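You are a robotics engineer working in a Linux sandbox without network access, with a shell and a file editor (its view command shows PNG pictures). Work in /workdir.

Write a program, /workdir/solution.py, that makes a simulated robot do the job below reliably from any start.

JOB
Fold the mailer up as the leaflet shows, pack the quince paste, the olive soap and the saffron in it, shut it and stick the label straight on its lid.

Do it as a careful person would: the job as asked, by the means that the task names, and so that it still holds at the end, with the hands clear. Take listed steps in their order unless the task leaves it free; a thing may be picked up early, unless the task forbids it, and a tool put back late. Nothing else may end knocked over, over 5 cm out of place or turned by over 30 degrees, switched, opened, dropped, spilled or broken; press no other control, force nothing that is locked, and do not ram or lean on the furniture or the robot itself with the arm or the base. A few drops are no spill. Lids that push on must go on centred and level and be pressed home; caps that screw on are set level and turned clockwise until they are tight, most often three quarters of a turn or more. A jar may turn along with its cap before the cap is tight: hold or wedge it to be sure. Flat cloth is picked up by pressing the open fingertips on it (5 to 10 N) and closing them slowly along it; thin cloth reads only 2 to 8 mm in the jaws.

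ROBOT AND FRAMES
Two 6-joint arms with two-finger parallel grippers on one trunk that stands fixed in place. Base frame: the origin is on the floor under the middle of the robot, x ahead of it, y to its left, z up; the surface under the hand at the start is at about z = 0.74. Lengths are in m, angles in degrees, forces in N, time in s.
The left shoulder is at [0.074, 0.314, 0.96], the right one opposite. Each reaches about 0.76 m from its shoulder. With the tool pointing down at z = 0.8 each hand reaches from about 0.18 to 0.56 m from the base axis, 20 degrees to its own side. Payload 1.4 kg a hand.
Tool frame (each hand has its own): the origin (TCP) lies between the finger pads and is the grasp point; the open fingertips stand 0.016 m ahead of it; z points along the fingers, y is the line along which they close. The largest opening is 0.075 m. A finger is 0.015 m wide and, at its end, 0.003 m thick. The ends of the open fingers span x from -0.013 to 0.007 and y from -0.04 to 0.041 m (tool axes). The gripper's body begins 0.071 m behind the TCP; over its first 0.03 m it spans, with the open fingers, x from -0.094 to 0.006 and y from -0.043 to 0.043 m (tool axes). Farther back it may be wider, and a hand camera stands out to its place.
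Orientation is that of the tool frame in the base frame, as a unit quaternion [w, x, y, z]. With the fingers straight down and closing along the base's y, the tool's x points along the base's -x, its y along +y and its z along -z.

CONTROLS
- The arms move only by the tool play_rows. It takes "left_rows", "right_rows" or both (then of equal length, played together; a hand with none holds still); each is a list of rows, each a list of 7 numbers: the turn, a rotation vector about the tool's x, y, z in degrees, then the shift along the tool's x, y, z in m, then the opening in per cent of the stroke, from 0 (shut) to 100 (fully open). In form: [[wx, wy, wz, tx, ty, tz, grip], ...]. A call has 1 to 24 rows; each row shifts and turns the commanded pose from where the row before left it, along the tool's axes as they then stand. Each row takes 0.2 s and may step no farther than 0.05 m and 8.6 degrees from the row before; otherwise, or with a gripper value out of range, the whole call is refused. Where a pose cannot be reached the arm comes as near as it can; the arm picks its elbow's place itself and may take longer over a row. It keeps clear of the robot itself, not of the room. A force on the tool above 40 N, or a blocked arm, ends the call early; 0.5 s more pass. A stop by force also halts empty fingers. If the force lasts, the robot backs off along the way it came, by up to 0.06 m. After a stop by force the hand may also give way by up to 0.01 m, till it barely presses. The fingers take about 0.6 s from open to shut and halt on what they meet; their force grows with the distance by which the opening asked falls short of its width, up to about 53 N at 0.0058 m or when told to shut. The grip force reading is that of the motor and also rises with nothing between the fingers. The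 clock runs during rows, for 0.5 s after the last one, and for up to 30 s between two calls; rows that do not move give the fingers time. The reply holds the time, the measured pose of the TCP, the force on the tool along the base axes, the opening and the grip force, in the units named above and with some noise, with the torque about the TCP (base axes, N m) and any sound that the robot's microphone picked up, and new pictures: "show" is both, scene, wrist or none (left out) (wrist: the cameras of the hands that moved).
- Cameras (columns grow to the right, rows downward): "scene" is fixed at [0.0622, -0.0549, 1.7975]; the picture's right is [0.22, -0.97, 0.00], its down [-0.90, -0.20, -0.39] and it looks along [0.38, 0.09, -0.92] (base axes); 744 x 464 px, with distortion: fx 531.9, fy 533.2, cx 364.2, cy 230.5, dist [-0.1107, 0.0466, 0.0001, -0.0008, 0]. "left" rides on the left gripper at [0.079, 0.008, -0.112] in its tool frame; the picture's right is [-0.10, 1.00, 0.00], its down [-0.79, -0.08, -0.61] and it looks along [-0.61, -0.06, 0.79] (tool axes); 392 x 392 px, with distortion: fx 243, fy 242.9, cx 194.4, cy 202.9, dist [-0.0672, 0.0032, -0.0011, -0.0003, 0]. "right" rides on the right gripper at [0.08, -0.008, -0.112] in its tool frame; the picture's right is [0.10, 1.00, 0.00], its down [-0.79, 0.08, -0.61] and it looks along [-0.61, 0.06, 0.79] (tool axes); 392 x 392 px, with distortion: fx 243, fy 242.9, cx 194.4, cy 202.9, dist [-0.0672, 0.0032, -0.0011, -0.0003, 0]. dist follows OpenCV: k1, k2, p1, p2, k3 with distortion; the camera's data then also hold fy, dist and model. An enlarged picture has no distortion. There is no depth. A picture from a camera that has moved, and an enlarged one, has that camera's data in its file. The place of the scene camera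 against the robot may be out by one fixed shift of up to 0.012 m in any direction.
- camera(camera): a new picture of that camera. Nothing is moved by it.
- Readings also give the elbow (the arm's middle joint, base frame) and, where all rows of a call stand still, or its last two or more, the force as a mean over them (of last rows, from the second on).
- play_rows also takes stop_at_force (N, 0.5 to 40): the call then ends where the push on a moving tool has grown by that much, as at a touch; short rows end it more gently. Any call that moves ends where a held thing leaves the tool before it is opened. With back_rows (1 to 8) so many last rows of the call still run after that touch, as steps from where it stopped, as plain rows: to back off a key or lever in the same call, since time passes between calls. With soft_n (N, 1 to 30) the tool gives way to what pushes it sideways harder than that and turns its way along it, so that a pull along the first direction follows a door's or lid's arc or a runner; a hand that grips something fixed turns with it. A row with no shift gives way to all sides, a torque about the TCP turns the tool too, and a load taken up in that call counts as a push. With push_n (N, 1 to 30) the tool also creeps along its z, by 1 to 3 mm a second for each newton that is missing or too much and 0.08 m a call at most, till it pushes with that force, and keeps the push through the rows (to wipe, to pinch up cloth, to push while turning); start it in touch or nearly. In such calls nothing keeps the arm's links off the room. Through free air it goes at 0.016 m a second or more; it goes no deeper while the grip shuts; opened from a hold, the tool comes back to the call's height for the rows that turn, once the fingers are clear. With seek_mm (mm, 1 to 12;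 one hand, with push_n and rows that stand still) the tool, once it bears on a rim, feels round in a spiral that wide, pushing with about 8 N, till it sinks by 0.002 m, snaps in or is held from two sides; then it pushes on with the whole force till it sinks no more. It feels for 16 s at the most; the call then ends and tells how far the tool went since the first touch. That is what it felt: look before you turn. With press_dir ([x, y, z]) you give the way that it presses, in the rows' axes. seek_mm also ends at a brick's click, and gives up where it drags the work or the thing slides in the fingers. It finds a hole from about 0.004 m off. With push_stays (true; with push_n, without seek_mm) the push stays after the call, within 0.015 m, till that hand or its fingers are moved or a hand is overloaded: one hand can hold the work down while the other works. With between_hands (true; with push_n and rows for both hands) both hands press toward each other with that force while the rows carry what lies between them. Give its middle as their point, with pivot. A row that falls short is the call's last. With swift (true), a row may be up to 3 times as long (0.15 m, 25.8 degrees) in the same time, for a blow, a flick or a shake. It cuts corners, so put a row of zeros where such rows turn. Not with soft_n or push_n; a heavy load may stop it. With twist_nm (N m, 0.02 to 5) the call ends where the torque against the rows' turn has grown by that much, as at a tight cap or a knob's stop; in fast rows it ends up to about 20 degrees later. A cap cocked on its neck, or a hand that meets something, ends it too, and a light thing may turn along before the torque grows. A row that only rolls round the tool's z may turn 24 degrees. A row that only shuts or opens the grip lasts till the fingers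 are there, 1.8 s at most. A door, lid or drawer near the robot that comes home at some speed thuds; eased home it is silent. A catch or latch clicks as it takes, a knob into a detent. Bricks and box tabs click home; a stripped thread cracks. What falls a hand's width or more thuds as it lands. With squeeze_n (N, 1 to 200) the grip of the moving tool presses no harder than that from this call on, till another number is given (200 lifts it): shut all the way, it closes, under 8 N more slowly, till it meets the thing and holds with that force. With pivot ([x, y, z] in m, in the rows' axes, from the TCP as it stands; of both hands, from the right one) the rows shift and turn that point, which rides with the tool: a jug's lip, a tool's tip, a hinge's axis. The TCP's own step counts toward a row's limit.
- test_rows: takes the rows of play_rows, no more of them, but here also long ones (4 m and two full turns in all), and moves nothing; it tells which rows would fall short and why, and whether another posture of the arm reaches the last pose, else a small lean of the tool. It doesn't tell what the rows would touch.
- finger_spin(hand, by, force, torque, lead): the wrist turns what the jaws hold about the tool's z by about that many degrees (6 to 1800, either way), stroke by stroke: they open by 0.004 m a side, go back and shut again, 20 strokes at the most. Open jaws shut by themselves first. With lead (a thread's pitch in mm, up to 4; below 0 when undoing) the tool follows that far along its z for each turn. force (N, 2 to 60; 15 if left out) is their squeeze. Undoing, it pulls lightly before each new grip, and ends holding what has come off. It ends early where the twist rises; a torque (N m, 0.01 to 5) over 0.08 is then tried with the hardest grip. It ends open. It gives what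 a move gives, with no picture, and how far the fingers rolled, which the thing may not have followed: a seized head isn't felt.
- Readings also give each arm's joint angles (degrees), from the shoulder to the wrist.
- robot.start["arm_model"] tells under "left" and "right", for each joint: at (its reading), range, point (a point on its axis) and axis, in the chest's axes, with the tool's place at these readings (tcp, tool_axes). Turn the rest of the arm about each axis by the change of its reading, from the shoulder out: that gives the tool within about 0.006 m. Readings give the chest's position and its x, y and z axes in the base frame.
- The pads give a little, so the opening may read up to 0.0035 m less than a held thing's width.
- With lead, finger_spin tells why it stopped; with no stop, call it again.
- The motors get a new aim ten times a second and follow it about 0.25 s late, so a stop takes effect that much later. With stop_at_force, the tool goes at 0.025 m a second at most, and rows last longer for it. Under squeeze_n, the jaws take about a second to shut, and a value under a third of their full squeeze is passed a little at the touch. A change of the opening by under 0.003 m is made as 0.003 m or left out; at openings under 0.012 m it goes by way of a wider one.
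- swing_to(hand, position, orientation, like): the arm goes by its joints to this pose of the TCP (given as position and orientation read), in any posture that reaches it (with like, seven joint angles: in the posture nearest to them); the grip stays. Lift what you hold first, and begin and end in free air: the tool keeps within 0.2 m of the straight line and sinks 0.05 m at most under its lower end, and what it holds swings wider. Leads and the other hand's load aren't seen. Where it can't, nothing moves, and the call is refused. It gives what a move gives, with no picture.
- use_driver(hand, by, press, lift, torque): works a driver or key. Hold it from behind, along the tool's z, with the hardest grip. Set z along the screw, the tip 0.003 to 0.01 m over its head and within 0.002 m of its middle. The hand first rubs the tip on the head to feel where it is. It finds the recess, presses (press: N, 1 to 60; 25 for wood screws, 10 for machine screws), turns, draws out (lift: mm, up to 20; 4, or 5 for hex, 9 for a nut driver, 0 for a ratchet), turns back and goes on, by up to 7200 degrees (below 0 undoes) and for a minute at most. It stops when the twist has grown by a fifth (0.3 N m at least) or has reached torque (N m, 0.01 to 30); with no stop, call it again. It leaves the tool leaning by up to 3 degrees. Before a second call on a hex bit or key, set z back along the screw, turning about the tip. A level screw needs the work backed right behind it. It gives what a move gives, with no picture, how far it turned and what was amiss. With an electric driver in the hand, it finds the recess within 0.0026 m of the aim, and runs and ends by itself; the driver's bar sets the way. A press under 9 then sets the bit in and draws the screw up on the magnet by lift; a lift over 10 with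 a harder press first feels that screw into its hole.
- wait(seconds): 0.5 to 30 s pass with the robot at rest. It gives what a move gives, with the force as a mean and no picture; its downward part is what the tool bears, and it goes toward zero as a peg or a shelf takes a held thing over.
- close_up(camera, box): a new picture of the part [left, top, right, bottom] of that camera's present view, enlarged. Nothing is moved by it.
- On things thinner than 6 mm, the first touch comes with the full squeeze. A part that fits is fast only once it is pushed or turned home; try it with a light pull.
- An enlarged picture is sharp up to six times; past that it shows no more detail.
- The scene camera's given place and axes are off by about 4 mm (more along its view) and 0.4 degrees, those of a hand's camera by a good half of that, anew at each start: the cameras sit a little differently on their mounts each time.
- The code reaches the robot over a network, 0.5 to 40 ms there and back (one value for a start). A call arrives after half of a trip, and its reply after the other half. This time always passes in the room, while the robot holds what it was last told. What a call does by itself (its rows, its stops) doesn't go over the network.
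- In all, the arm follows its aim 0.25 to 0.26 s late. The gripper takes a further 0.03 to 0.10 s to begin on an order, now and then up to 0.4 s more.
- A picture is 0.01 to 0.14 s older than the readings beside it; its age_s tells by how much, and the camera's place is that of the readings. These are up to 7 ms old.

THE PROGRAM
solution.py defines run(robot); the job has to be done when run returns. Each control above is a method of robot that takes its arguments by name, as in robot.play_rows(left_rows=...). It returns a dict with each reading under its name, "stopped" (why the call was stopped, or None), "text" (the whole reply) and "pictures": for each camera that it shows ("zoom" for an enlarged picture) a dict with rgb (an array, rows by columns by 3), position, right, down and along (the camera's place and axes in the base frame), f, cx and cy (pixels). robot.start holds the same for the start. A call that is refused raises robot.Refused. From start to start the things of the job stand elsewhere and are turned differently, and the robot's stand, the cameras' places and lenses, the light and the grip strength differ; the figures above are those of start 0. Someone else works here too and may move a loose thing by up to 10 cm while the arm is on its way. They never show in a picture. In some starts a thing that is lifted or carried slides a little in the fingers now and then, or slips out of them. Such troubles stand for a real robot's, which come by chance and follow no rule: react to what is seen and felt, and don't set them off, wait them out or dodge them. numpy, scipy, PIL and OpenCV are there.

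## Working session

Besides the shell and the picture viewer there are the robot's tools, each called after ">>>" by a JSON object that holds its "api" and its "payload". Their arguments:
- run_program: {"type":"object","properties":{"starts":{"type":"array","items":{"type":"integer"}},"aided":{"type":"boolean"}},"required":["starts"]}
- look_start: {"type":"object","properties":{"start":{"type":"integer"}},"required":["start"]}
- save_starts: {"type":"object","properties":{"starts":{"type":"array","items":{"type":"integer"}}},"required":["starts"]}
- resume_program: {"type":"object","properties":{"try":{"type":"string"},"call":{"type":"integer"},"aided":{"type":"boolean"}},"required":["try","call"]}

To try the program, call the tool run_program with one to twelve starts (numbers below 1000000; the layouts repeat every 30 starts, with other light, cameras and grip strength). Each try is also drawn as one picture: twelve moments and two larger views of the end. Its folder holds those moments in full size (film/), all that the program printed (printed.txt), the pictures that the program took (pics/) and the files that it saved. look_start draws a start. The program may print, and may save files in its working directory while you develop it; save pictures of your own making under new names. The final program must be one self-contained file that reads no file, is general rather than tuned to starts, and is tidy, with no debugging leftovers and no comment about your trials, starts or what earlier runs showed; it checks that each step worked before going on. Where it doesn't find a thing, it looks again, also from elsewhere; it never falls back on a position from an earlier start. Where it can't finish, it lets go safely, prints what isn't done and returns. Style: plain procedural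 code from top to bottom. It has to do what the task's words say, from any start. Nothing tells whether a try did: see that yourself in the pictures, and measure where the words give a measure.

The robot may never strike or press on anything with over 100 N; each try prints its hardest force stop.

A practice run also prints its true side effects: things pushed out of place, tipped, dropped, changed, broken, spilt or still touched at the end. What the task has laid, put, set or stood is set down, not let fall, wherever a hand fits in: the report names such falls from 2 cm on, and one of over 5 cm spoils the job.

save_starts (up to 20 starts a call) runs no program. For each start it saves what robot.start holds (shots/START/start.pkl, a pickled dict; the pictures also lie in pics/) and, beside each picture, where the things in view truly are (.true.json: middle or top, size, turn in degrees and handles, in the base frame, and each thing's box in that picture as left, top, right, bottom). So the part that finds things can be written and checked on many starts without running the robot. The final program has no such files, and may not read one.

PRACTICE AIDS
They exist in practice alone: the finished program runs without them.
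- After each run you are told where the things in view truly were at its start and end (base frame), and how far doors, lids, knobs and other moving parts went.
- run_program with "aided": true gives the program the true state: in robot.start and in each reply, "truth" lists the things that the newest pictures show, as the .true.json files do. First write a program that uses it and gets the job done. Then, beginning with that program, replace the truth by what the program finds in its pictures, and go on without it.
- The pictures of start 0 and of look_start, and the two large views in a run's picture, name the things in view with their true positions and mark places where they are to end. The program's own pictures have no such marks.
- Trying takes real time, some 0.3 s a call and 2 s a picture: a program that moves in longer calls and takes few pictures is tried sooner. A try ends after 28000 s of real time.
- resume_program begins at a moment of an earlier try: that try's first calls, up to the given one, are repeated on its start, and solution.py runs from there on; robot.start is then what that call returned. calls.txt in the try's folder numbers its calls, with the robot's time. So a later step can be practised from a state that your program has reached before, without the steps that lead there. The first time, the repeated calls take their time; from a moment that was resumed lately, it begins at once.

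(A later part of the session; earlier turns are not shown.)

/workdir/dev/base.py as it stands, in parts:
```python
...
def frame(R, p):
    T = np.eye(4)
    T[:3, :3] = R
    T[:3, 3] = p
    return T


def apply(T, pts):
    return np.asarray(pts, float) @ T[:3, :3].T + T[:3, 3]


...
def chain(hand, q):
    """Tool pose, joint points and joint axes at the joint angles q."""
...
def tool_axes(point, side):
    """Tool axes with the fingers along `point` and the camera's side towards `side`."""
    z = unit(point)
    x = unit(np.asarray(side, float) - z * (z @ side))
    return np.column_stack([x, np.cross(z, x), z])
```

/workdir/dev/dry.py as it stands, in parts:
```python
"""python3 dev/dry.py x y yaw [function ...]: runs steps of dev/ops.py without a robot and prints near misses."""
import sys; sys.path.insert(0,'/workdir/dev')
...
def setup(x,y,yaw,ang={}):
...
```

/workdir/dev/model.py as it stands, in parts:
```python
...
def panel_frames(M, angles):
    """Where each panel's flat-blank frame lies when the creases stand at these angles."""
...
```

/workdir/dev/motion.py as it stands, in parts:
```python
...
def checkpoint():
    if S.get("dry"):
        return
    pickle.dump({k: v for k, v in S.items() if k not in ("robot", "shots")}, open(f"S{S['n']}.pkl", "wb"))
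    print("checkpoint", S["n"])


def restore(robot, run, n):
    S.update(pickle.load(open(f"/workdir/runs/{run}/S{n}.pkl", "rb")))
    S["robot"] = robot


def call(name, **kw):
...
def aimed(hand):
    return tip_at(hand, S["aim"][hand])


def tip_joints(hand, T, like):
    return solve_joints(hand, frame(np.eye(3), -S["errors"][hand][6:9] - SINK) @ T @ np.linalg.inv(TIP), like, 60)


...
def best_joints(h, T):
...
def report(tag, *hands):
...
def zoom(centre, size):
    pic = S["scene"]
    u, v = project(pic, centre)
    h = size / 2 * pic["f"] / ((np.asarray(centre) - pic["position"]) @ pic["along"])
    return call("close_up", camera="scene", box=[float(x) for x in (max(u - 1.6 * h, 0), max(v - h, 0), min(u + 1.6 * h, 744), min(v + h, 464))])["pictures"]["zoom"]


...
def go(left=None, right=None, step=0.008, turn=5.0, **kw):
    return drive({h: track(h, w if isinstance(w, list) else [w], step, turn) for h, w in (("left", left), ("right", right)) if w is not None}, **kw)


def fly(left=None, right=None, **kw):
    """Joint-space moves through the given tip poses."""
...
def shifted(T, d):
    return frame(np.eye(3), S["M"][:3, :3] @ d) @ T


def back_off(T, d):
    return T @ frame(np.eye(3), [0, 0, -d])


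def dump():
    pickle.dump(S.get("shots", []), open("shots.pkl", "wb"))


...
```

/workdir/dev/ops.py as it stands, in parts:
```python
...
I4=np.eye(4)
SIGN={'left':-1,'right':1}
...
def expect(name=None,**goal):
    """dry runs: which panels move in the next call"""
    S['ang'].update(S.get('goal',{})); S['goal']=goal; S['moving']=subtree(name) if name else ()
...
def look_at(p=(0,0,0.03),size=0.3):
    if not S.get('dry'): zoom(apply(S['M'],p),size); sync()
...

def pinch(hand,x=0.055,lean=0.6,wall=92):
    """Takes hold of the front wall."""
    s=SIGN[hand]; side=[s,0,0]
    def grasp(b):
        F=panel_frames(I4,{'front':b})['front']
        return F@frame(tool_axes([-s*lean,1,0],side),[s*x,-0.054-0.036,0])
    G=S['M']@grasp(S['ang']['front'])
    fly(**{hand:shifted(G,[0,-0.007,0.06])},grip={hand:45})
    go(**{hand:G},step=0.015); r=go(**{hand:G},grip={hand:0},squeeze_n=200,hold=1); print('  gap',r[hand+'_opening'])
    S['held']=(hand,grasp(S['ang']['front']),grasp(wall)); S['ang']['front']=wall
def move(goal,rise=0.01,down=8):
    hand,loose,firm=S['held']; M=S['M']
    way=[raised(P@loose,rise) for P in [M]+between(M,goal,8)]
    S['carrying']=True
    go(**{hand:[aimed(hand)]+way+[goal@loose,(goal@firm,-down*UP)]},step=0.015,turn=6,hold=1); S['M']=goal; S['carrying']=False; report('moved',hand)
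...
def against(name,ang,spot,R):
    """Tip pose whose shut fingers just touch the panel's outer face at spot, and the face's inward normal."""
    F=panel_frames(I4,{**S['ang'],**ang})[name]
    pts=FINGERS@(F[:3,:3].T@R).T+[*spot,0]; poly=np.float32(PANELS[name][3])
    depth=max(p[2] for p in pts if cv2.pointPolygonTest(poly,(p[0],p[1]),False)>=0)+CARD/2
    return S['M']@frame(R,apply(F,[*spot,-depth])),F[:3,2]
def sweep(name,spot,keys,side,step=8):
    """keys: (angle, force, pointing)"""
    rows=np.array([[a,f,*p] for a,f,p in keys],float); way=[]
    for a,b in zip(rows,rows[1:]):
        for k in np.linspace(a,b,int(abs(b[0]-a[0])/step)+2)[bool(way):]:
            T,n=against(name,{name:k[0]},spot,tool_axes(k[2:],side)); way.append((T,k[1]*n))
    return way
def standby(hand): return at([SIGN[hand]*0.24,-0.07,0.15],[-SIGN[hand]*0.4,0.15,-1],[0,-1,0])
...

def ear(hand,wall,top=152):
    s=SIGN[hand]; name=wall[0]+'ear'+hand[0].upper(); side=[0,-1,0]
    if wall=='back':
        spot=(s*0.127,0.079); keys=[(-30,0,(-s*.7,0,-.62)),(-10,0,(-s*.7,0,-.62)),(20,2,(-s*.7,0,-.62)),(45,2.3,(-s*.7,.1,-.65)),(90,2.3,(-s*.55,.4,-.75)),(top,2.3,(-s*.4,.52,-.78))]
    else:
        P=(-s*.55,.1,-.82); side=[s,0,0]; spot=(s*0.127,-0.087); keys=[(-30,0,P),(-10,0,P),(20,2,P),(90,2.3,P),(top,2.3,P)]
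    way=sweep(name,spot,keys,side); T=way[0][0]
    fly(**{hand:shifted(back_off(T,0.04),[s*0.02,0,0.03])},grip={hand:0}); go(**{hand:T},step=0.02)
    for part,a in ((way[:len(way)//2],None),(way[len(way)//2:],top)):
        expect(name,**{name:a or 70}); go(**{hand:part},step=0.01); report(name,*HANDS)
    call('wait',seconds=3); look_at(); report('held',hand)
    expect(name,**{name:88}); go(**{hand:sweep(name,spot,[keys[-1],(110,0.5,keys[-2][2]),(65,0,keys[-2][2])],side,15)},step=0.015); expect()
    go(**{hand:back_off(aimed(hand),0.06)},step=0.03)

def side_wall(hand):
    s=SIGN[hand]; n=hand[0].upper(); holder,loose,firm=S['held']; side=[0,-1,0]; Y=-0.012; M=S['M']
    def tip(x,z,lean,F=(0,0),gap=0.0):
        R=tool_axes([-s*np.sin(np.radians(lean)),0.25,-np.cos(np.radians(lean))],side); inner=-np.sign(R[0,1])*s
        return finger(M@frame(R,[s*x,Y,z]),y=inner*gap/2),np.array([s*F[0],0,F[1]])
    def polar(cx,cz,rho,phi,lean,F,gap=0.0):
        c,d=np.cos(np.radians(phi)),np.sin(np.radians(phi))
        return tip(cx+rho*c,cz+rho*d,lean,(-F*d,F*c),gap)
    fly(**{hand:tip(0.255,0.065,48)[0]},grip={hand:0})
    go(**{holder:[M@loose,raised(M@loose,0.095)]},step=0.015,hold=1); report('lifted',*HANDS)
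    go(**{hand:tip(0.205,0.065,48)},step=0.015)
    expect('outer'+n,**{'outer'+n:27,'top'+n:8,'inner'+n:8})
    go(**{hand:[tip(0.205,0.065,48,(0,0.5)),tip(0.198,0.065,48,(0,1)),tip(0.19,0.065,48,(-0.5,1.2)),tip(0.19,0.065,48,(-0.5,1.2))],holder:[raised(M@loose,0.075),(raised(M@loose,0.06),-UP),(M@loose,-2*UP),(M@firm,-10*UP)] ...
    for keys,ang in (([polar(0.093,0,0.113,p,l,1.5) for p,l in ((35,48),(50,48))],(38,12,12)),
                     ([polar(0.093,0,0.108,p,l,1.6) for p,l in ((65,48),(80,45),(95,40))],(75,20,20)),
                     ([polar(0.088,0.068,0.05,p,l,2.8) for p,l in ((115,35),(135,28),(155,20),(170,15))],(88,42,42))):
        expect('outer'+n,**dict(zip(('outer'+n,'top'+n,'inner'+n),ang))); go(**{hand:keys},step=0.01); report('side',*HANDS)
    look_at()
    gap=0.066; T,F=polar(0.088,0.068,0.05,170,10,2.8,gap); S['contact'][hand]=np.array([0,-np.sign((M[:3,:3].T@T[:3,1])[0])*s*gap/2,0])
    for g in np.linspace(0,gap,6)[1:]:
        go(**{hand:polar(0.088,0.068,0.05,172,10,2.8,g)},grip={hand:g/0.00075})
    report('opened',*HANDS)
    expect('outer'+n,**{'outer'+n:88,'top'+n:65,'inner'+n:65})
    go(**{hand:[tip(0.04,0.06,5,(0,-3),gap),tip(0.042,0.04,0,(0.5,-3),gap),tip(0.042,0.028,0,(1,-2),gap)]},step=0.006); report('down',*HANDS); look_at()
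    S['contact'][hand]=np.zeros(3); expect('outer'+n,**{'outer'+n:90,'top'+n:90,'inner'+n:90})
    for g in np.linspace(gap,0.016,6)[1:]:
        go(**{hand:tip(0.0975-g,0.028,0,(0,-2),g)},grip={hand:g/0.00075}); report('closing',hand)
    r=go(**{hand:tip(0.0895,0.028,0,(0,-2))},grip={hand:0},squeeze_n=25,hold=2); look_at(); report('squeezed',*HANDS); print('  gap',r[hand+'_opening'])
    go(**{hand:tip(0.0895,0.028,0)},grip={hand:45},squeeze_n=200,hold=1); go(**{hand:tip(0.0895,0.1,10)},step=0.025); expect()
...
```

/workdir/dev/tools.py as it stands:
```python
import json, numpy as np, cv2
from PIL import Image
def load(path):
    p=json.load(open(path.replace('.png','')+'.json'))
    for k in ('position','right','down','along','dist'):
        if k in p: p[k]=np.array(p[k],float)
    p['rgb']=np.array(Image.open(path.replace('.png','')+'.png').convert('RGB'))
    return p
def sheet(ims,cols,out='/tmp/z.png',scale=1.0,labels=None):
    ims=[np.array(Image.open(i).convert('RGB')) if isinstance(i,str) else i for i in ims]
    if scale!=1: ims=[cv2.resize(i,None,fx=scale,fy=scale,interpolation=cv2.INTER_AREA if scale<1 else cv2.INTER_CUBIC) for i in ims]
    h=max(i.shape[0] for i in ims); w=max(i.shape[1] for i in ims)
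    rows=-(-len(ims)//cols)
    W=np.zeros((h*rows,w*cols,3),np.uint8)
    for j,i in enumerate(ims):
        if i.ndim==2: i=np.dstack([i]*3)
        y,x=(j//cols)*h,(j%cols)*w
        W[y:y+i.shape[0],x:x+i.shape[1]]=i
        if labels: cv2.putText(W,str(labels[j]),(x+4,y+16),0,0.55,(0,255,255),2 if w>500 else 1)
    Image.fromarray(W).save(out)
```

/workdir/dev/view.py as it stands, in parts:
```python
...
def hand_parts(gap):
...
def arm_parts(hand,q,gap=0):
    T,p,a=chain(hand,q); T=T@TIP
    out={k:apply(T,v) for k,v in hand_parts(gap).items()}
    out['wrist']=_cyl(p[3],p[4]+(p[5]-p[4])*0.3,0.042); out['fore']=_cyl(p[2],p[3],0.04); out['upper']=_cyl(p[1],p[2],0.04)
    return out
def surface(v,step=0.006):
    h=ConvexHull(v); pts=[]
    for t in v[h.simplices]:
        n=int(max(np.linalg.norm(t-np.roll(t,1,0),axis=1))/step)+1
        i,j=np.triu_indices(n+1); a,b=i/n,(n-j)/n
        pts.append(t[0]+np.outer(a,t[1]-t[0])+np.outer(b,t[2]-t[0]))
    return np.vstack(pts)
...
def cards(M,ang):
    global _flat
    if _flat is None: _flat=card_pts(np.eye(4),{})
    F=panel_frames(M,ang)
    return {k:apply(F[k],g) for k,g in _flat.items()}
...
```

View /tmp/z.png

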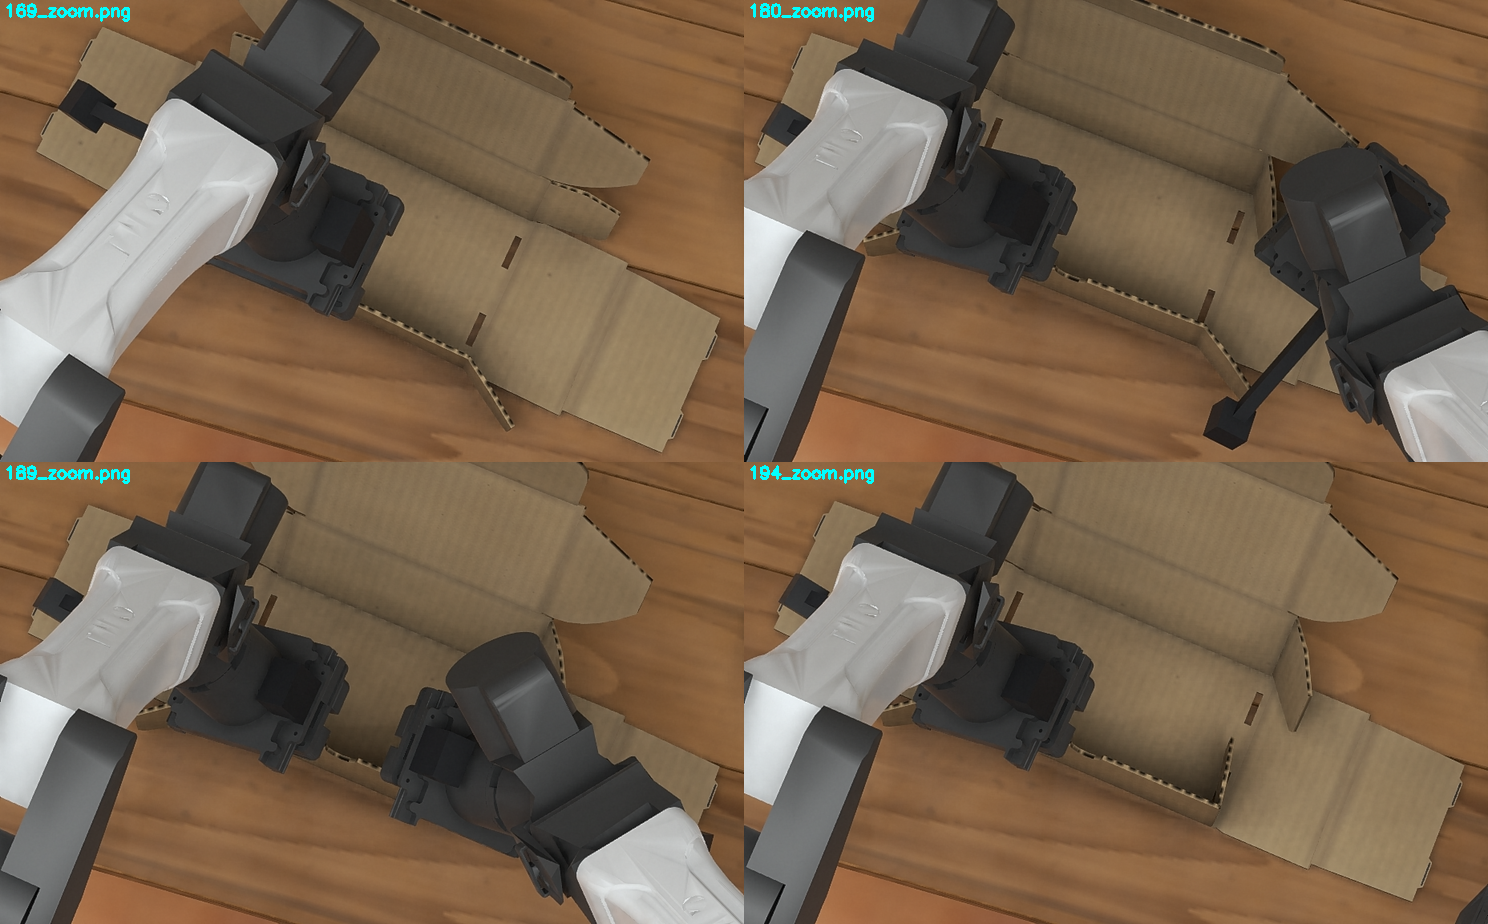

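```bash
cd /workdir
cat > dev/plan.py <<'E'
"""Offline search for hand orientations with the most clearance."""
import sys; sys.path.insert(0,'/workdir/dev')
from dry import *
from ops import *
_H={}
def hulls(gap):
    k=round(gap,3)
    if k not in _H: _H[k]={n:(v,np.unique(ConvexHull(v).equations.round(6),axis=0)) for n,v in hand_parts(gap).items()}
    return _H[k]
def cloud(ang,skip=(),M=None,step=2):
    C=cards(S['M'] if M is None else M,{**S['ang'],**ang})
    return np.vstack([g[::step] for k,g in C.items() if k not in skip])
def arm_cloud(hand,T,gap=0):
    q,m=best_joints(hand,T); assert m<1e-3,('holder unreachable',m)
    return np.vstack([surface(v,0.025) for n,v in arm_parts(hand,q,gap).items() if n!='upper'])
def seg(p,a,b):
    t=np.clip((p-a)@(b-a)/((b-a)@(b-a)),0,1); return np.linalg.norm(p-a-t[:,None]*(b-a),axis=1).min()
def hand_clear(T,pts,gap=0,tips=0.012):
    p=(pts-T[:3,3])@T[:3,:3]; p=p[(p[:,2]<0.03)&(np.abs(p[:,:2]).max(1)<0.16)]; best=(0.06,'')
    for n,(v,e) in hulls(gap).items():
        bonus=tips if n[:3]=='tip' else tips/2 if n[:3]=='fin' else 0
        if len(p): best=min(best,((p@e[:,:3].T+e[:,3]).max(1).min()+bonus,n))
        if n[:3]!='tip': best=min(best,((v@T[2,:3]).min()+T[2,3]-TABLE-0.003+bonus,n+'/table'))
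    return best
def rate(hand,T,pts,other=None,gap=0,q0=None):
    c=hand_clear(T,pts,gap)
    if c[0]<-0.01: return c[0],c[1],None
    if other is not None:
        d=hand_clear(T,other,gap,0); c=min(c,(d[0]-0.012,d[1]+'/arm'))
    if c[0]<-0.01: return c[0],c[1],None
    q,m=tip_joints(hand,T,q0) if q0 is not None else best_joints(hand,T)
    if m>1e-3 and q0 is not None: q,m=best_joints(hand,T)
    if m>1e-3: return -1,'reach',None
    lo,hi=S['arm'][hand]['range'].T; lo=lo.copy(); lo[2]=24
    room=np.minimum(q-lo,hi-q); c=min(c,((room.min()-4)*0.003,f'J{room.argmin()}'))
    _,p,_=chain(hand,q)
    for n,a,b in (('wrist',p[3],p[4]+(p[5]-p[4])*0.3),('fore',p[2],p[3])):
        c=min(c,(seg(pts,a,b)-0.042,n),(min(a[2],b[2])-0.045-TABLE,n+'/table'))
        if other is not None: c=min(c,(seg(other,a,b)-0.042-0.015,n+'/arm'))
    x=np.vstack([apply(T,v) for v,_ in hulls(gap).values()]); c=min(c,(np.maximum(x[:,0]-0.157,np.abs(x[:,2]-0.87)-0.025).min()-0.015,'plate'))
    return c[0],c[1],q
def orient(lx,ly,az):
    """lean of the hand's body towards +X and +Y (deg), camera azimuth (mailer frame)"""
    return tool_axes([-np.tan(np.radians(lx)),-np.tan(np.radians(ly)),-1],rot(UP,az)@[1,0,0])
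def search(hand,make,pts,other=None,gap=0,lx=range(0,61,10),ly=range(-50,21,10),az=range(0,360,30),top=6,tag=''):
    out=[]; q0=None
    for c in az:
        for a in lx:
            for b in ly:
                T=make(orient(a,b,c))
                if T is None: continue
                d,why,q=rate(hand,T,pts,other,gap,q0)
                if q is not None: q0=q
                out.append((d,a,b,c,why))
    out.sort(reverse=True); seen=set(); s=''
    for d,a,b,c,why in out:
        if c not in seen and d>0 and len(seen)<top: seen.add(c); s+=f' ({a},{b},{c}){d*1000:.0f}{why}'
    print(tag,s); return {o[1:4]:o[0] for o in out}
def holder_pose(hand,x=0.055,lean=0.6,wall=88):
    s=SIGN[hand]; F=panel_frames(I4,{'front':wall})['front']
    return S['M']@F@frame(tool_axes([-s*lean,1,0],[s,0,0]),[s*x,-0.054-0.036,0])
E
cat > /tmp/p1.py <<'E'
import sys; sys.path.insert(0,'/workdir/dev')
from plan import *
for x,y,yaw in ((0.435,0.13,-100),(0.42,0.15,-80)):
  setup(x,y,yaw,dict(front=88,back=80,tuck=22,fearR=-30,fearL=-30,bearL=-10))
  other=arm_cloud('left',holder_pose('left')); print(yaw)
  for e in (-20,20,60,90,120,150):
    pts=np.vstack([cloud(dict(back=b,bearR=e),('base','outerR','topR','innerR','bearR')) for b in (72,92)])
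    def make(R):
        T,n=against('bearR',{'bearR':e},(0.130,0.071),R)
        return T if R[:,2]@n>-0.05 else None
    search('right',make,pts,other,tag=e)
E
time python3 /tmp/p1.py
```

```text
-100
-20  (30,20,210)8fin1/table/arm
20  (50,0,270)18fin-1/table/arm (40,0,240)16fin-1/table/arm (50,-10,60)15fin1/table/arm (50,20,300)15body (30,10,210)14cam (50,-10,30)13cam/table/arm
60  (30,-40,210)24fin-1/table/arm (40,-30,0)22body (40,-40,240)22fin-1/table/arm (40,-30,30)22body (50,-10,60)21fin1/table/arm (50,-30,270)20fin-1/table/arm
90  (40,-20,60)24fin1 (30,-50,240)21fin-1/table/arm (40,-40,210)21fin-1/table/arm (50,-20,30)20body (40,-30,0)19body (60,-20,270)14body
120  (50,-50,240)17body/table/arm (40,-40,210)16body (60,-10,60)16body/table/arm (20,-20,0)15body (20,-20,30)14body (0,-40,270)10body
150  (30,-30,0)13body (50,-10,60)7body (60,-50,240)6body/table/arm (30,-20,30)6body (40,-40,210)5body (40,-50,270)4body
-80
-20 
20  (50,0,270)18fin-1/table/arm (40,0,240)16fin-1/table/arm (50,-10,300)14body (50,-10,30)13cam/table/arm (30,0,180)12cam (30,0,210)11body
60  (30,-40,210)24fin-1/table/arm (40,-30,0)22body (40,-40,240)22fin-1/table/arm (40,-30,30)22body (50,-30,270)20fin-1/table/arm (30,-30,180)17fin-1/table/arm
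90  (30,-50,240)21fin-1/table/arm (40,-40,210)21fin-1/table/arm (50,-20,30)20body (40,-30,0)19body (60,-20,270)14body (60,-40,60)12body
120  (50,-50,240)17body/table/arm (40,-40,210)16body (20,-20,30)14body (30,-20,0)14body (0,-40,270)10body (10,-40,330)9body
150  (30,-30,0)13body (30,-20,60)7body (60,-50,240)6body/table/arm (30,-20,30)6body (40,-40,210)5body (40,-50,270)4body
real	1m3.148s
user	1m1.299s
sys	0m0.230s
```

```bash
cd /workdir; python3 - <<'E'
s=open('dev/ops.py').read()
a=s.index("def ear("); b=s.index("def side_wall(")
new='''def leaning(s,lx,ly): return (-s*np.tan(np.radians(lx)),-np.tan(np.radians(ly)),-1)
def ear(hand,wall,top=145):
    s=SIGN[hand]; name=wall[0]+'ear'+hand[0].upper(); first=S['ang'].get(name,0)-18
    if wall=='back':
        side=[-s*0.6,-0.8,0]; spot=(s*0.130,0.071); P=leaning(s,40,-42)
        keys=[(first,0,leaning(s,40,8)),(first+18,0,leaning(s,40,8)),(20,2,leaning(s,40,0)),(45,2.3,leaning(s,36,-25)),(70,2.3,P),(top,2.3,P)]
    else:
        P=(-s*.55,.1,-.82); side=[s,0,0]; spot=(s*0.127,-0.087); keys=[(first,0,P),(first+18,0,P),(20,2,P),(90,2.3,P),(top,2.3,P)]
    way=sweep(name,spot,keys,side); T=way[0][0]
    fly(**{hand:shifted(back_off(T,0.04),[s*0.02,0,0.03])},grip={hand:0}); go(**{hand:T},step=0.02)
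    n=len(way)//3
    for part,a in ((way[:n],30),(way[n:2*n],85),(way[2*n:],top)):
        expect(name,**{name:a}); go(**{hand:part},step=0.01); report(name,*HANDS)
    call('wait',seconds=2); look_at(); report('held',hand)
    expect(name,**{name:88}); go(**{hand:sweep(name,spot,[keys[-1],(110,0.5,P),(65,0,P)],side,15)},step=0.015); expect()
    go(**{hand:back_off(aimed(hand),0.06)},step=0.03)

'''
s=s[:a]+new+s[b:]
s=s.replace("def pinch(hand,x=0.055,lean=0.6,wall=92)","def pinch(hand,x=0.055,lean=0.6,wall=86)")
open('dev/ops.py','w').write(s)
E
cat > /tmp/d2.py <<'E'
import sys; sys.path.insert(0,'/workdir/dev')
from dry import *
from ops import *
setup(0.435,0.13,-100,dict(front=88,back=77,tuck=20,fearR=-30,fearL=-30,bearL=-10,bearR=-10))
pinch('left'); move(S['M'],0.0)
ear('right','back'); ear('right','front'); side_wall('right')
E
python3 /tmp/d2.py
cat > solution.py <<'E'
import sys,time
sys.path.insert(0,'/workdir/dev')
from ops import *
from vision import *
def run(robot):
    restore(robot,'040_start10',135); np.set_printoptions(precision=1,suppress=True)
    try:
        pinch('left'); move(S['M'],0.0)
        ear('right','back'); ear('right','front'); fly(right=standby('right')); look_at(); report('rest'); checkpoint()
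        side_wall('right'); fly(right=standby('right')); look_at(); report('rest'); checkpoint()
    finally: dump()
E
```

```text
  gap 0.0749
-- moved
-- bearR
-- bearR
-- bearR
-- held
-- fearR
-- fearR
-- fearR
-- held
   [10 rows] l.tip-1/front:-3 l.fin-1/front:-3
-- lifted
   [15 rows] l.tip-1/front:-4 l.fin-1/front:-4 r.tip-1/innerR:-3
-- under
   [4 rows] r.tip1/innerR:-2 r.tip-1/innerR:-4
-- side
   [9 rows] r.tip1/innerR:-2 r.tip-1/innerR:-2
-- side
-- side
   [2 rows] ARMS.body/body:32 r.tip1/innerR:-3 r.tip-1/innerR:-2
   [1 rows] r.tip1/innerR:-3
   [1 rows] r.tip1/innerR:-3 r.tip-1/innerR:-3
   [1 rows] r.tip1/innerR:-3 r.tip-1/topR:-2
   [1 rows] r.tip1/innerR:-3
-- opened
   [9 rows] ARMS.body/fin1:34 r.tip1/innerR:-3
-- down
   [1 rows] ARMS.body/body:34
-- closing
-- closing
-- closing
-- closing
-- closing
   [3 rows] r.tip-1/fearR:-3 r.tip1/innerR:-5 r.fin1/topR:-5 r.fin1/innerR:-5 r.tip-1/outerR:-4 r.fin-1/outerR:-5 r.fin-1/topR:-5
-- squeezed
  gap 0.0749
```

>>> {"api": "resume_program", "payload": {"try": "040_start10", "call": 135, "aided": true}}

```text
start 10: the program ran to its end; ended at 338 s after 50 calls; force stops 0; side effects: parcel front is still touched; picture: runs/041_start10/film.png
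truly, at the start (base frame, m): mailer middle [0.517, 0.128, 0.741], turned 13.0 degrees; quince paste middle [0.433, 0.536, 0.749], turned 103.0 degrees; mailer inside top [0.516, 0.132, 0.743], turned 13.0 degrees; olive soap middle [0.586, 0.528, 0.749], turned -175.0 degrees; saffron middle [0.407, -0.254, 0.748], turned -112.0 degrees; label middle [0.505, -0.18, 0.815], turned -90.0 degrees; mailer left inner wall middle [0.325, 0.085, 0.741], turned to 0.0 degrees (shut 90.0, open 0.0); mailer left wall top middle [0.359, 0.092, 0.741], turned to 0.0 degrees (shut 90.0, open 0.0); mailer left lid wing middle [0.376, 0.272, 0.741], turned to 0.0 degrees (shut 90.0, open 0.0); mailer left front ear middle [0.425, 0.02, 0.741], turned to -0.0 degrees (shut 90.0, open 0.0); mailer left back ear middle [0.387, 0.186, 0.741], turned to 0.0 degrees (shut 90.0, open 0.0); mailer left outer wall middle [0.394, 0.1, 0.741], turned to -0.0 degrees (shut 90.0, open 0.0); mailer lid middle [0.479, 0.295, 0.741], turned to -0.0 degrees (shut 90.0, open 0.0); mailer tuck flap middle [0.462, 0.374, 0.741], turned to -0.0 degrees (shut 90.0, open 0.0); mailer back wall middle [0.498, 0.212, 0.741], turned to -0.0 degrees (shut 90.0, open 0.0); mailer front wall middle [0.536, 0.044, 0.741], turned to 0.0 degrees (shut 90.0, open 0.0)
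truly, at the end (base frame, m): mailer middle [0.437, 0.152, 0.742], turned -98.0 degrees; quince paste middle [0.433, 0.536, 0.749], turned 103.0 degrees; mailer inside top [0.441, 0.151, 0.743], turned -98.0 degrees; olive soap middle [0.586, 0.528, 0.749], turned -175.0 degrees; saffron middle [0.407, -0.254, 0.748], turned -112.0 degrees; label middle [0.505, -0.18, 0.815], turned -90.0 degrees; mailer left front ear middle [0.386, 0.271, 0.772], turned to -30.3 degrees (shut 90.0, open 0.0); mailer front wall middle [0.382, 0.16, 0.774], turned to 86.5 degrees (shut 90.0, open 0.0); mailer left outer wall middle [0.456, 0.276, 0.742], turned to 0.8 degrees (shut 90.0, open 0.0); mailer left wall top middle [0.461, 0.312, 0.742], turned to 0.2 degrees (shut 90.0, open 0.0); mailer left back ear middle [0.525, 0.254, 0.767], turned to -7.2 degrees (shut 90.0, open 0.0); mailer back wall middle [0.507, 0.142, 0.77], turned to 59.7 degrees (shut 90.0, open 0.0); mailer left inner wall middle [0.466, 0.347, 0.743], turned to 0.1 degrees (shut 90.0, open 0.0); mailer right front ear middle [0.393, 0.067, 0.774], turned to 88.0 degrees (shut 90.0, open 0.0); mailer right inner wall middle [0.409, -0.042, 0.753], turned to -1.3 degrees (shut 90.0, open 0.0); mailer left lid wing middle [0.565, 0.24, 0.843], turned to 0.1 degrees (shut 90.0, open 0.0)
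truly, parts that move: mailer left inner wall turns from 90 (shut) to 0 (open) degrees: 0 at the start, 0 to 0.1 on the way, 0.1 at the end; mailer left wall top turns from 90 (shut) to 0 (open) degrees: 0 at the start, 0 to 0.2 on the way, 0.2 at the end; mailer left lid wing turns from 90 (shut) to 0 (open) degrees: 0 at the start, 0 to 0.1 on the way, 0.1 at the end; mailer left front ear turns from 90 (shut) to 0 (open) degrees: -0 at the start, -62.5 to -0 on the way, -30.3 at the end; mailer left back ear turns from 90 (shut) to 0 (open) degrees: 0 at the start, -24.9 to 0.1 on the way, -7.2 at the end; mailer left outer wall turns from 90 (shut) to 0 (open) degrees: -0 at the start, -0 to 1.6 on the way, 0.8 at the end; mailer lid turns from 90 (shut) to 0 (open) degrees: -0 at the start, -11.6 to 13.4 on the way, -0.2 at the end; mailer tuck flap turns from 90 (shut) to 0 (open) degrees: -0 at the start, -0 to 33.9 on the way, 19.2 at the end
5 held |r p[56, -36, 39] e[-8, -6, 5] F[3, -1, 1] |M [439, 147, 742] -98 t0 back:80 bearL:-10 bearR:13 fearL:-30 fearR:160 front:84
159 rest |M [439, 146, 742] -98 t0 back:80 bearL:-10 fearL:-30 fearR:90 front:84
checkpoint 159
161 lifted |l p[-56, -57, 129] e[-1, -2, -1] F[0, -1, -4] |r p[256, -13, 63] e[1, -1, -2] F[-1, 0, 1] |M [427, 146, 809] -99 t35 back:71 bearL:-10 fearL:-30 fearR:90 front:54
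163 under |l p[-62, -58, 36] e[-7, -1, 0] F[-1, 2, 16] |r p[194, -6, 64] e[4, 6, -1] F[2, -1, 1] |M [438, 153, 745] -98 t2 bearL:-8 bearR:20 fearL:-30 fearR:90 front:88 innerR:13 outerL:2 outerR:14 topR:19
164 side |l p[-61, -58, 36] e[-6, -1, 0] F[-2, 2, 15] |r p[163, -10, 91] e[-2, 2, 5] F[1, 0, -1] |M [438, 153, 743] -98 t1 bearL:-7 bearR:14 fearL:-30 fearR:90 front:87 outerR:-2 topR:18
165 side |l p[-61, -57, 36] e[-6, -1, 0] F[0, 2, 15] |r p[78, -13, 112] e[-5, -1, 4] F[3, -3, 0] |M [438, 153, 743] -98 t1 bearL:-7 bearR:14 fearL:-30 fearR:90 front:87 outerR:-2 topR:18
166 side |l p[-61, -58, 35] e[-6, -1, -1] F[0, 1, 15] |r p[46, -18, 65] e[7, -6, -12] F[9, -6, 0] |M [438, 153, 743] -98 t1 back:60 bearL:-7 bearR:14 fearL:-30 fearR:90 front:87 outerR:-2 topR:18
172 opened |l p[-54, -56, 35] e[-6, -1, -1] F[-1, 1, 14] |r p[83, -14, 57] e[5, -4, -12] F[-6, 3, 0] |M [437, 153, 742] -98 t0 back:60 bearR:14 fearL:-30 fearR:44 front:87 topR:18
173 down |l p[-54, -56, 35] e[-6, -1, -1] F[0, 1, 16] |r p[96, -14, 18] e[14, -4, -10] F[6, -4, 1] |M [437, 153, 742] -98 t0 back:60 bearR:14 fearL:-30 fearR:70 front:87 topR:18
175 closing |r p[79, -12, 21] e[3, -3, -7] F[5, -3, 1] |M [437, 153, 742] -98 t0 back:60 bearR:14 fearL:-30 fearR:70 front:87 topR:18
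176 closing |r p[86, -14, 15] e[5, -5, -13] F[-5, 2, -2] |M [437, 153, 742] -98 t0 back:60 bearR:14 fearL:-30 fearR:73 front:87 topR:18
177 closing |r p[90, -13, 19] e[4, -4, -9] F[-6, 3, 0] |M [437, 153, 742] -98 t0 back:60 bearR:14 fearL:-30 fearR:73 front:87 topR:18
178 closing |r p[96, -13, 18] e[5, -4, -10] F[-4, 3, -1] |M [437, 153, 742] -98 t0 back:60 bearR:14 fearL:-30 fearR:73 front:87 topR:18
179 closing |r p[100, -12, 19] e[4, -3, -9] F[-4, 3, -1] |M [437, 153, 742] -98 t0 back:60 bearR:14 fearL:-30 fearR:73 front:87 topR:18
181 squeezed |l p[-54, -55, 35] e[-5, -1, -1] F[0, 1, 15] |r p[89, -9, 19] e[-6, 0, -9] F[-5, 3, 0] |M [437, 152, 742] -98 t0 back:60 bearR:14 fearL:-30 fearR:89 front:86 topR:18
  gap 0.0026
185 rest |M [437, 152, 742] -98 t0 back:60 bearL:-7 fearL:-30 fearR:88 front:86
checkpoint 185
```

```bash
cd /workdir; head -12 runs/041_start10/printed.txt | cut -c1-220; python3 -c "
import sys; sys.path.insert(0,'dev')
from tools import *
import glob
f=sorted(glob.glob('runs/041_start10/pics/*zoom.png'))[:4]
sheet(f,2,labels=[x[-12:] for x in f],scale=0.8)"
```

```text
  gap 0.0021
139 moved |l p[-55, -55, 35] e[0, 1, -1] F[0, 3, 12] |M [424, 130, 742] -100 t0 back:76 bearL:-10 fearL:-30 fearR:-30 front:86
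142 bearR |l p[-55, -55, 35] e[0, 1, -1] F[-1, 1, 14] |r p[133, 103, 52] e[3, 51, 34] F[6, 9, 8] |M [424, 130, 742] -100 t0 bearL:-10 bearR:-10 fearL:-30 front:86
143 bearR |l p[-55, -55, 35] e[0, 1, -1] F[-1, 1, 13] |r p[119, 50, 43] e[8, 26, 18] F[7, 4, 6] |M [424, 130, 742] -100 t0 bearR:16 fearL:-30 fearR:-30 front:86
144 bearR |l p[-70, -56, 35] e[-15, 0, -1] F[-4, 0, 11] |r p[81, 76, 45] e[22, 44, 22] F[13, -2, 9] |M [431, 151, 741] -95 t0 back:93 bearR:22 fearL:-30 front:87
146 held |r p[109, 63, 46] e[25, 43, 23] F[13, -5, 9] |M [432, 151, 741] -95 t0 back:93 bearR:22 fearL:-30 front:87
151 fearR |l p[-52, -48, 35] e[-14, 10, -1] F[-3, 1, 10] |r p[118, -79, 51] e[-9, -22, 18] F[9, -11, 13] |M [439, 147, 742] -98 t0 back:80 bearL:-10 fearL:-30 fearR:-36 front:84
152 fearR |l p[-52, -48, 35] e[-14, 10, -1] F[-3, 0, 12] |r p[91, -10, 55] e[-18, 13, 20] F[5, -4, 2] |M [439, 147, 742] -98 t0 bearR:13 fearL:-30 fearR:91 front:84
153 fearR |l p[-52, -48, 35] e[-14, 10, -1] F[-3, -1, 12] |r p[57, -31, 39] e[-8, -5, 5] F[3, -1, 2] |M [439, 147, 742] -98 t0 back:80 bearL:-10 bearR:13 fearL:-30 fearR:159 front:84
155 held |r p[56, -36, 39] e[-8, -6, 5] F[3, -1, 1] |M [439, 147, 742] -98 t0 back:80 bearL:-10 bearR:13 fearL:-30 fearR:160 front:84
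159 rest |M [439, 146, 742] -98 t0 back:80 bearL:-10 fearL:-30 fearR:90 front:84
checkpoint 159
```

View /tmp/z.png

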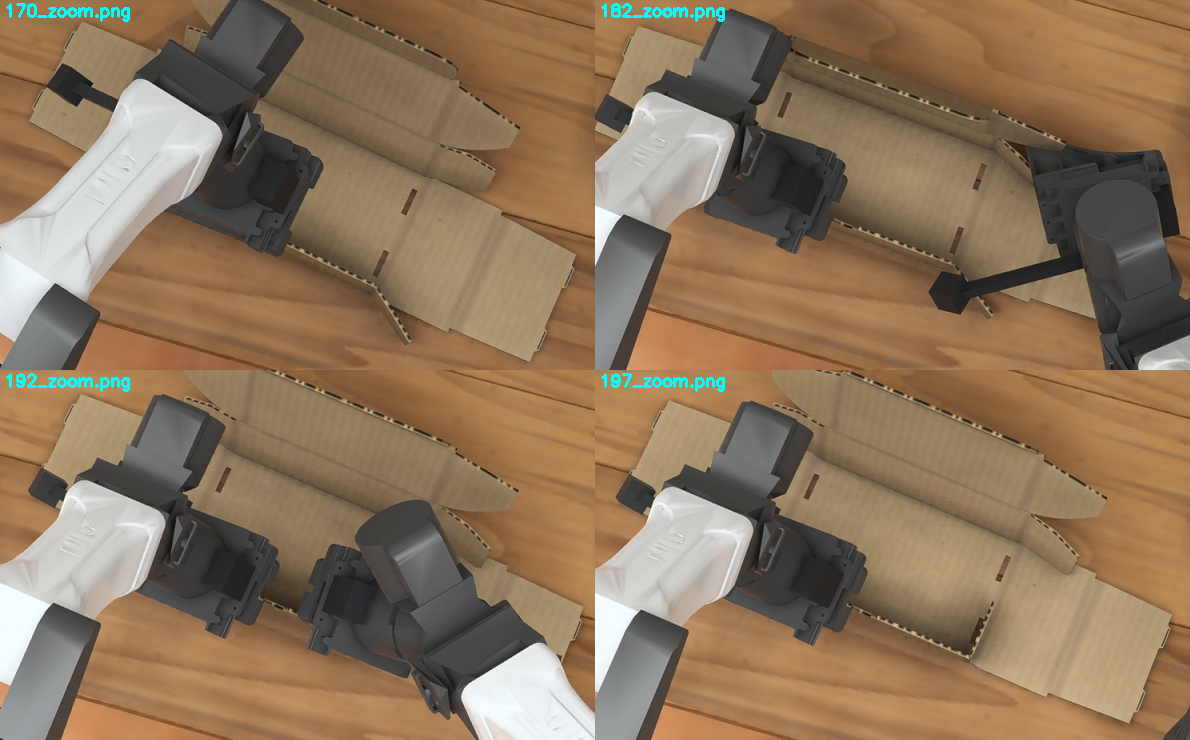

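```bash
cd /workdir; ls runs/041_start10/film; sed -n 136,165p runs/041_start10/calls.txt | cut -c1-120; python3 -c "
import sys; sys.path.insert(0,'dev')
from tools import *
import glob
f=sorted(glob.glob('runs/041_start10/film/*.png'))[1:5]
sheet(f,2,labels=[x[-12:] for x in f],scale=1)"
```

```text
00_158s.png
01_168s.png
02_190s.png
03_200s.png
04_213s.png
05_226s.png
06_255s.png
07_269s.png
08_284s.png
09_301s.png
10_334s.png
11_338s.png
136 260.7 s play_rows
137 262.2 s play_rows
138 263.3 s play_rows
139 266.6 s play_rows
140 268.8 s play_rows
141 270.1 s play_rows
142 272.2 s play_rows
143 275.1 s play_rows
144 277.6 s play_rows
145 280.2 s wait
146 280.2 s close_up
147 282.6 s play_rows
148 283.5 s play_rows
149 287.7 s play_rows
150 289.0 s play_rows
151 291.3 s play_rows
152 293.6 s play_rows
153 295.9 s play_rows
154 298.4 s wait
155 298.4 s close_up
156 300.6 s play_rows
157 301.5 s play_rows
158 304.6 s play_rows
159 304.6 s close_up
160 305.9 s play_rows
161 308.4 s play_rows
162 309.7 s play_rows
163 313.3 s play_rows
164 314.6 s play_rows
165 316.9 s play_rows
```

View /tmp/z.png

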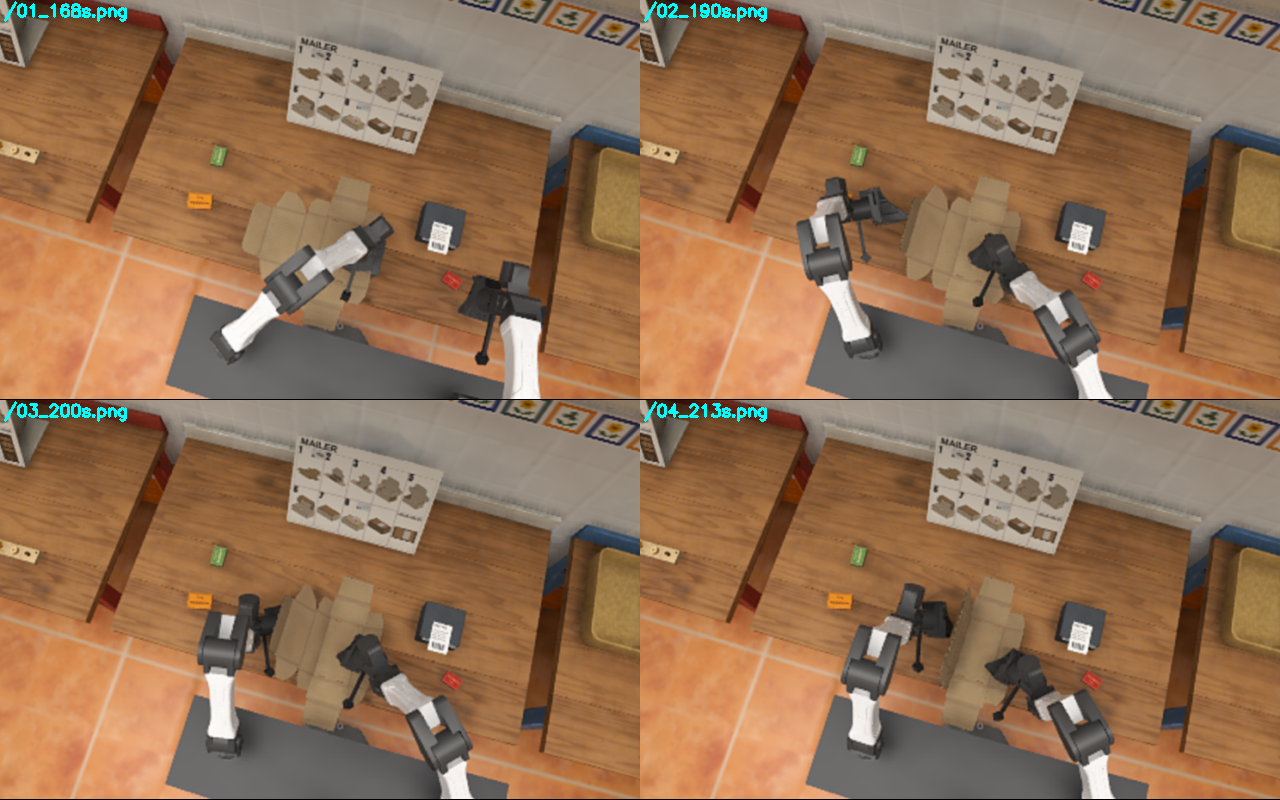

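```bash
cd /workdir; python3 - <<'E'
import json,numpy as np
for s in range(30):
    t=json.load(open(f'shots/{s}/pics/000_scene.true.json'))
    t=t if isinstance(t,list) else t.get('things',t)
    d={x['name']:x for x in t}
    if s==0: print(d['label feeder'],d['label'])
    f=d.get('label feeder'); l=d.get('label')
    g=lambda n: (np.round(np.array(d[n]['centre'][:2])*100).astype(int).tolist() if n in d else None)
    print(s,f and (g('label feeder'),round(f['yaw'])),l and (g('label'),round(l['yaw'])),'q',g('quince paste'),'s',g('olive soap'),'z',g('saffron'),'M',g('mailer'),round(d['mailer']['yaw']))
E
```

```text
{'name': 'label feeder', 'centre': [0.575, -0.255, 0.777], 'size': [0.12, 0.118, 0.075], 'yaw': -104.0, 'tilt': 0, 'foot_top_z': [0.74, 0.815], 'box': [471, 178, 549, 256]} {'name': 'label', 'centre': [0.535, -0.246, 0.815], 'size': [0.056, 0.084, 0.0], 'yaw': -104.0, 'tilt': 0, 'foot_top_z': [0.814, 0.816], 'box': [485, 205, 526, 251]}
0 ([57, -26], -104) ([54, -25], -104) q [47, 50] s [62, 39] z [46, -21] M [37, 8] -60
1 None ([52, -19], -91) q [31, 44] s [46, 44] z [42, -29] M [40, 13] -77
2 None ([57, -28], -63) q [58, 34] s [40, 44] z [29, -8] M [40, 12] -80
3 None ([53, -23], -91) q [65, 28] s [44, 50] z [40, -26] M [43, 11] -88
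4 None ([51, -23], -84) q [46, 59] s [69, 49] z [42, -21] M [35, 16] -87
5 None ([62, -20], -125) q [45, 40] s [31, 34] z [47, -23] M [45, 13] -75
6 None ([56, -25], -50) q [38, 48] s [54, 48] z [35, -19] M [38, 10] -94
7 None ([50, -23], -95) q [30, 40] s [28, 50] z [32, -18] M [35, 8] -142
8 None ([53, -36], -87) q [49, 39] s [39, 24] z [46, -37] M [43, 4] -146
9 None ([50, -20], -109) q [30, 39] s [53, 37] z [37, -19] M [32, 9] -98
10 None ([50, -18], -90) q [43, 54] s [59, 53] z [41, -25] M [52, 13] 13
11 None ([59, -22], -112) q [52, 44] s [34, 37] z [43, -28] M [42, 13] 136
12 None ([62, -21], -103) q [40, 33] s [69, 34] z [43, -28] M [47, 11] -109
13 None ([57, -29], -78) q [42, 51] s [41, 39] z [28, -30] M [45, 16] -136
14 ([46, -33], -72) ([42, -35], -72) q [43, 25] s [58, 30] z [33, -20] M [51, 4] -157
15 None ([40, -23], -119) q [32, 42] s [26, 28] z [27, -20] M [41, -3] -9
16 ([45, -22], -74) ([41, -24], -74) q [35, 53] s [50, 40] z [61, -17] M [42, 8] -98
17 None ([54, -30], -65) q [47, 46] s [56, 32] z [64, -16] M [45, 4] -90
18 None ([49, -30], -61) q [39, 38] s [58, 37] z [28, -18] M [39, 11] -113
19 None ([51, -29], -74) q [46, 40] s [69, 20] z [70, -12] M [44, 6] -102
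20 None ([55, -16], -125) q [51, 51] s [65, 37] z [45, -23] M [42, 8] -74
21 None ([60, -19], -57) q [58, 26] s [44, 37] z [36, -28] M [41, 8] -107
22 None ([62, -18], -106) q [41, 43] s [52, 50] z [47, -16] M [47, 16] 141
23 None ([51, -22], -81) q [36, 50] s [33, 38] z [30, -18] M [47, 8] 78
24 None ([51, -25], -110) q [33, 29] s [48, 40] z [33, -28] M [42, 11] -126
25 None ([53, -23], -73) q [22, 32] s [45, 32] z [39, -24] M [35, 5] -58
26 None ([57, -33], -115) q [43, 30] s [68, 24] z [58, -21] M [46, -3] -94
27 ([51, -19], -111) ([48, -17], -111) q [34, 50] s [50, 48] z [26, 0] M [37, 16] 3
28 None ([52, -25], -105) q [45, 29] s [54, 36] z [36, -37] M [43, 1] -95
29 None ([57, -16], -91) q [50, 34] s [36, 44] z [36, -16] M [31, 13] -91
```

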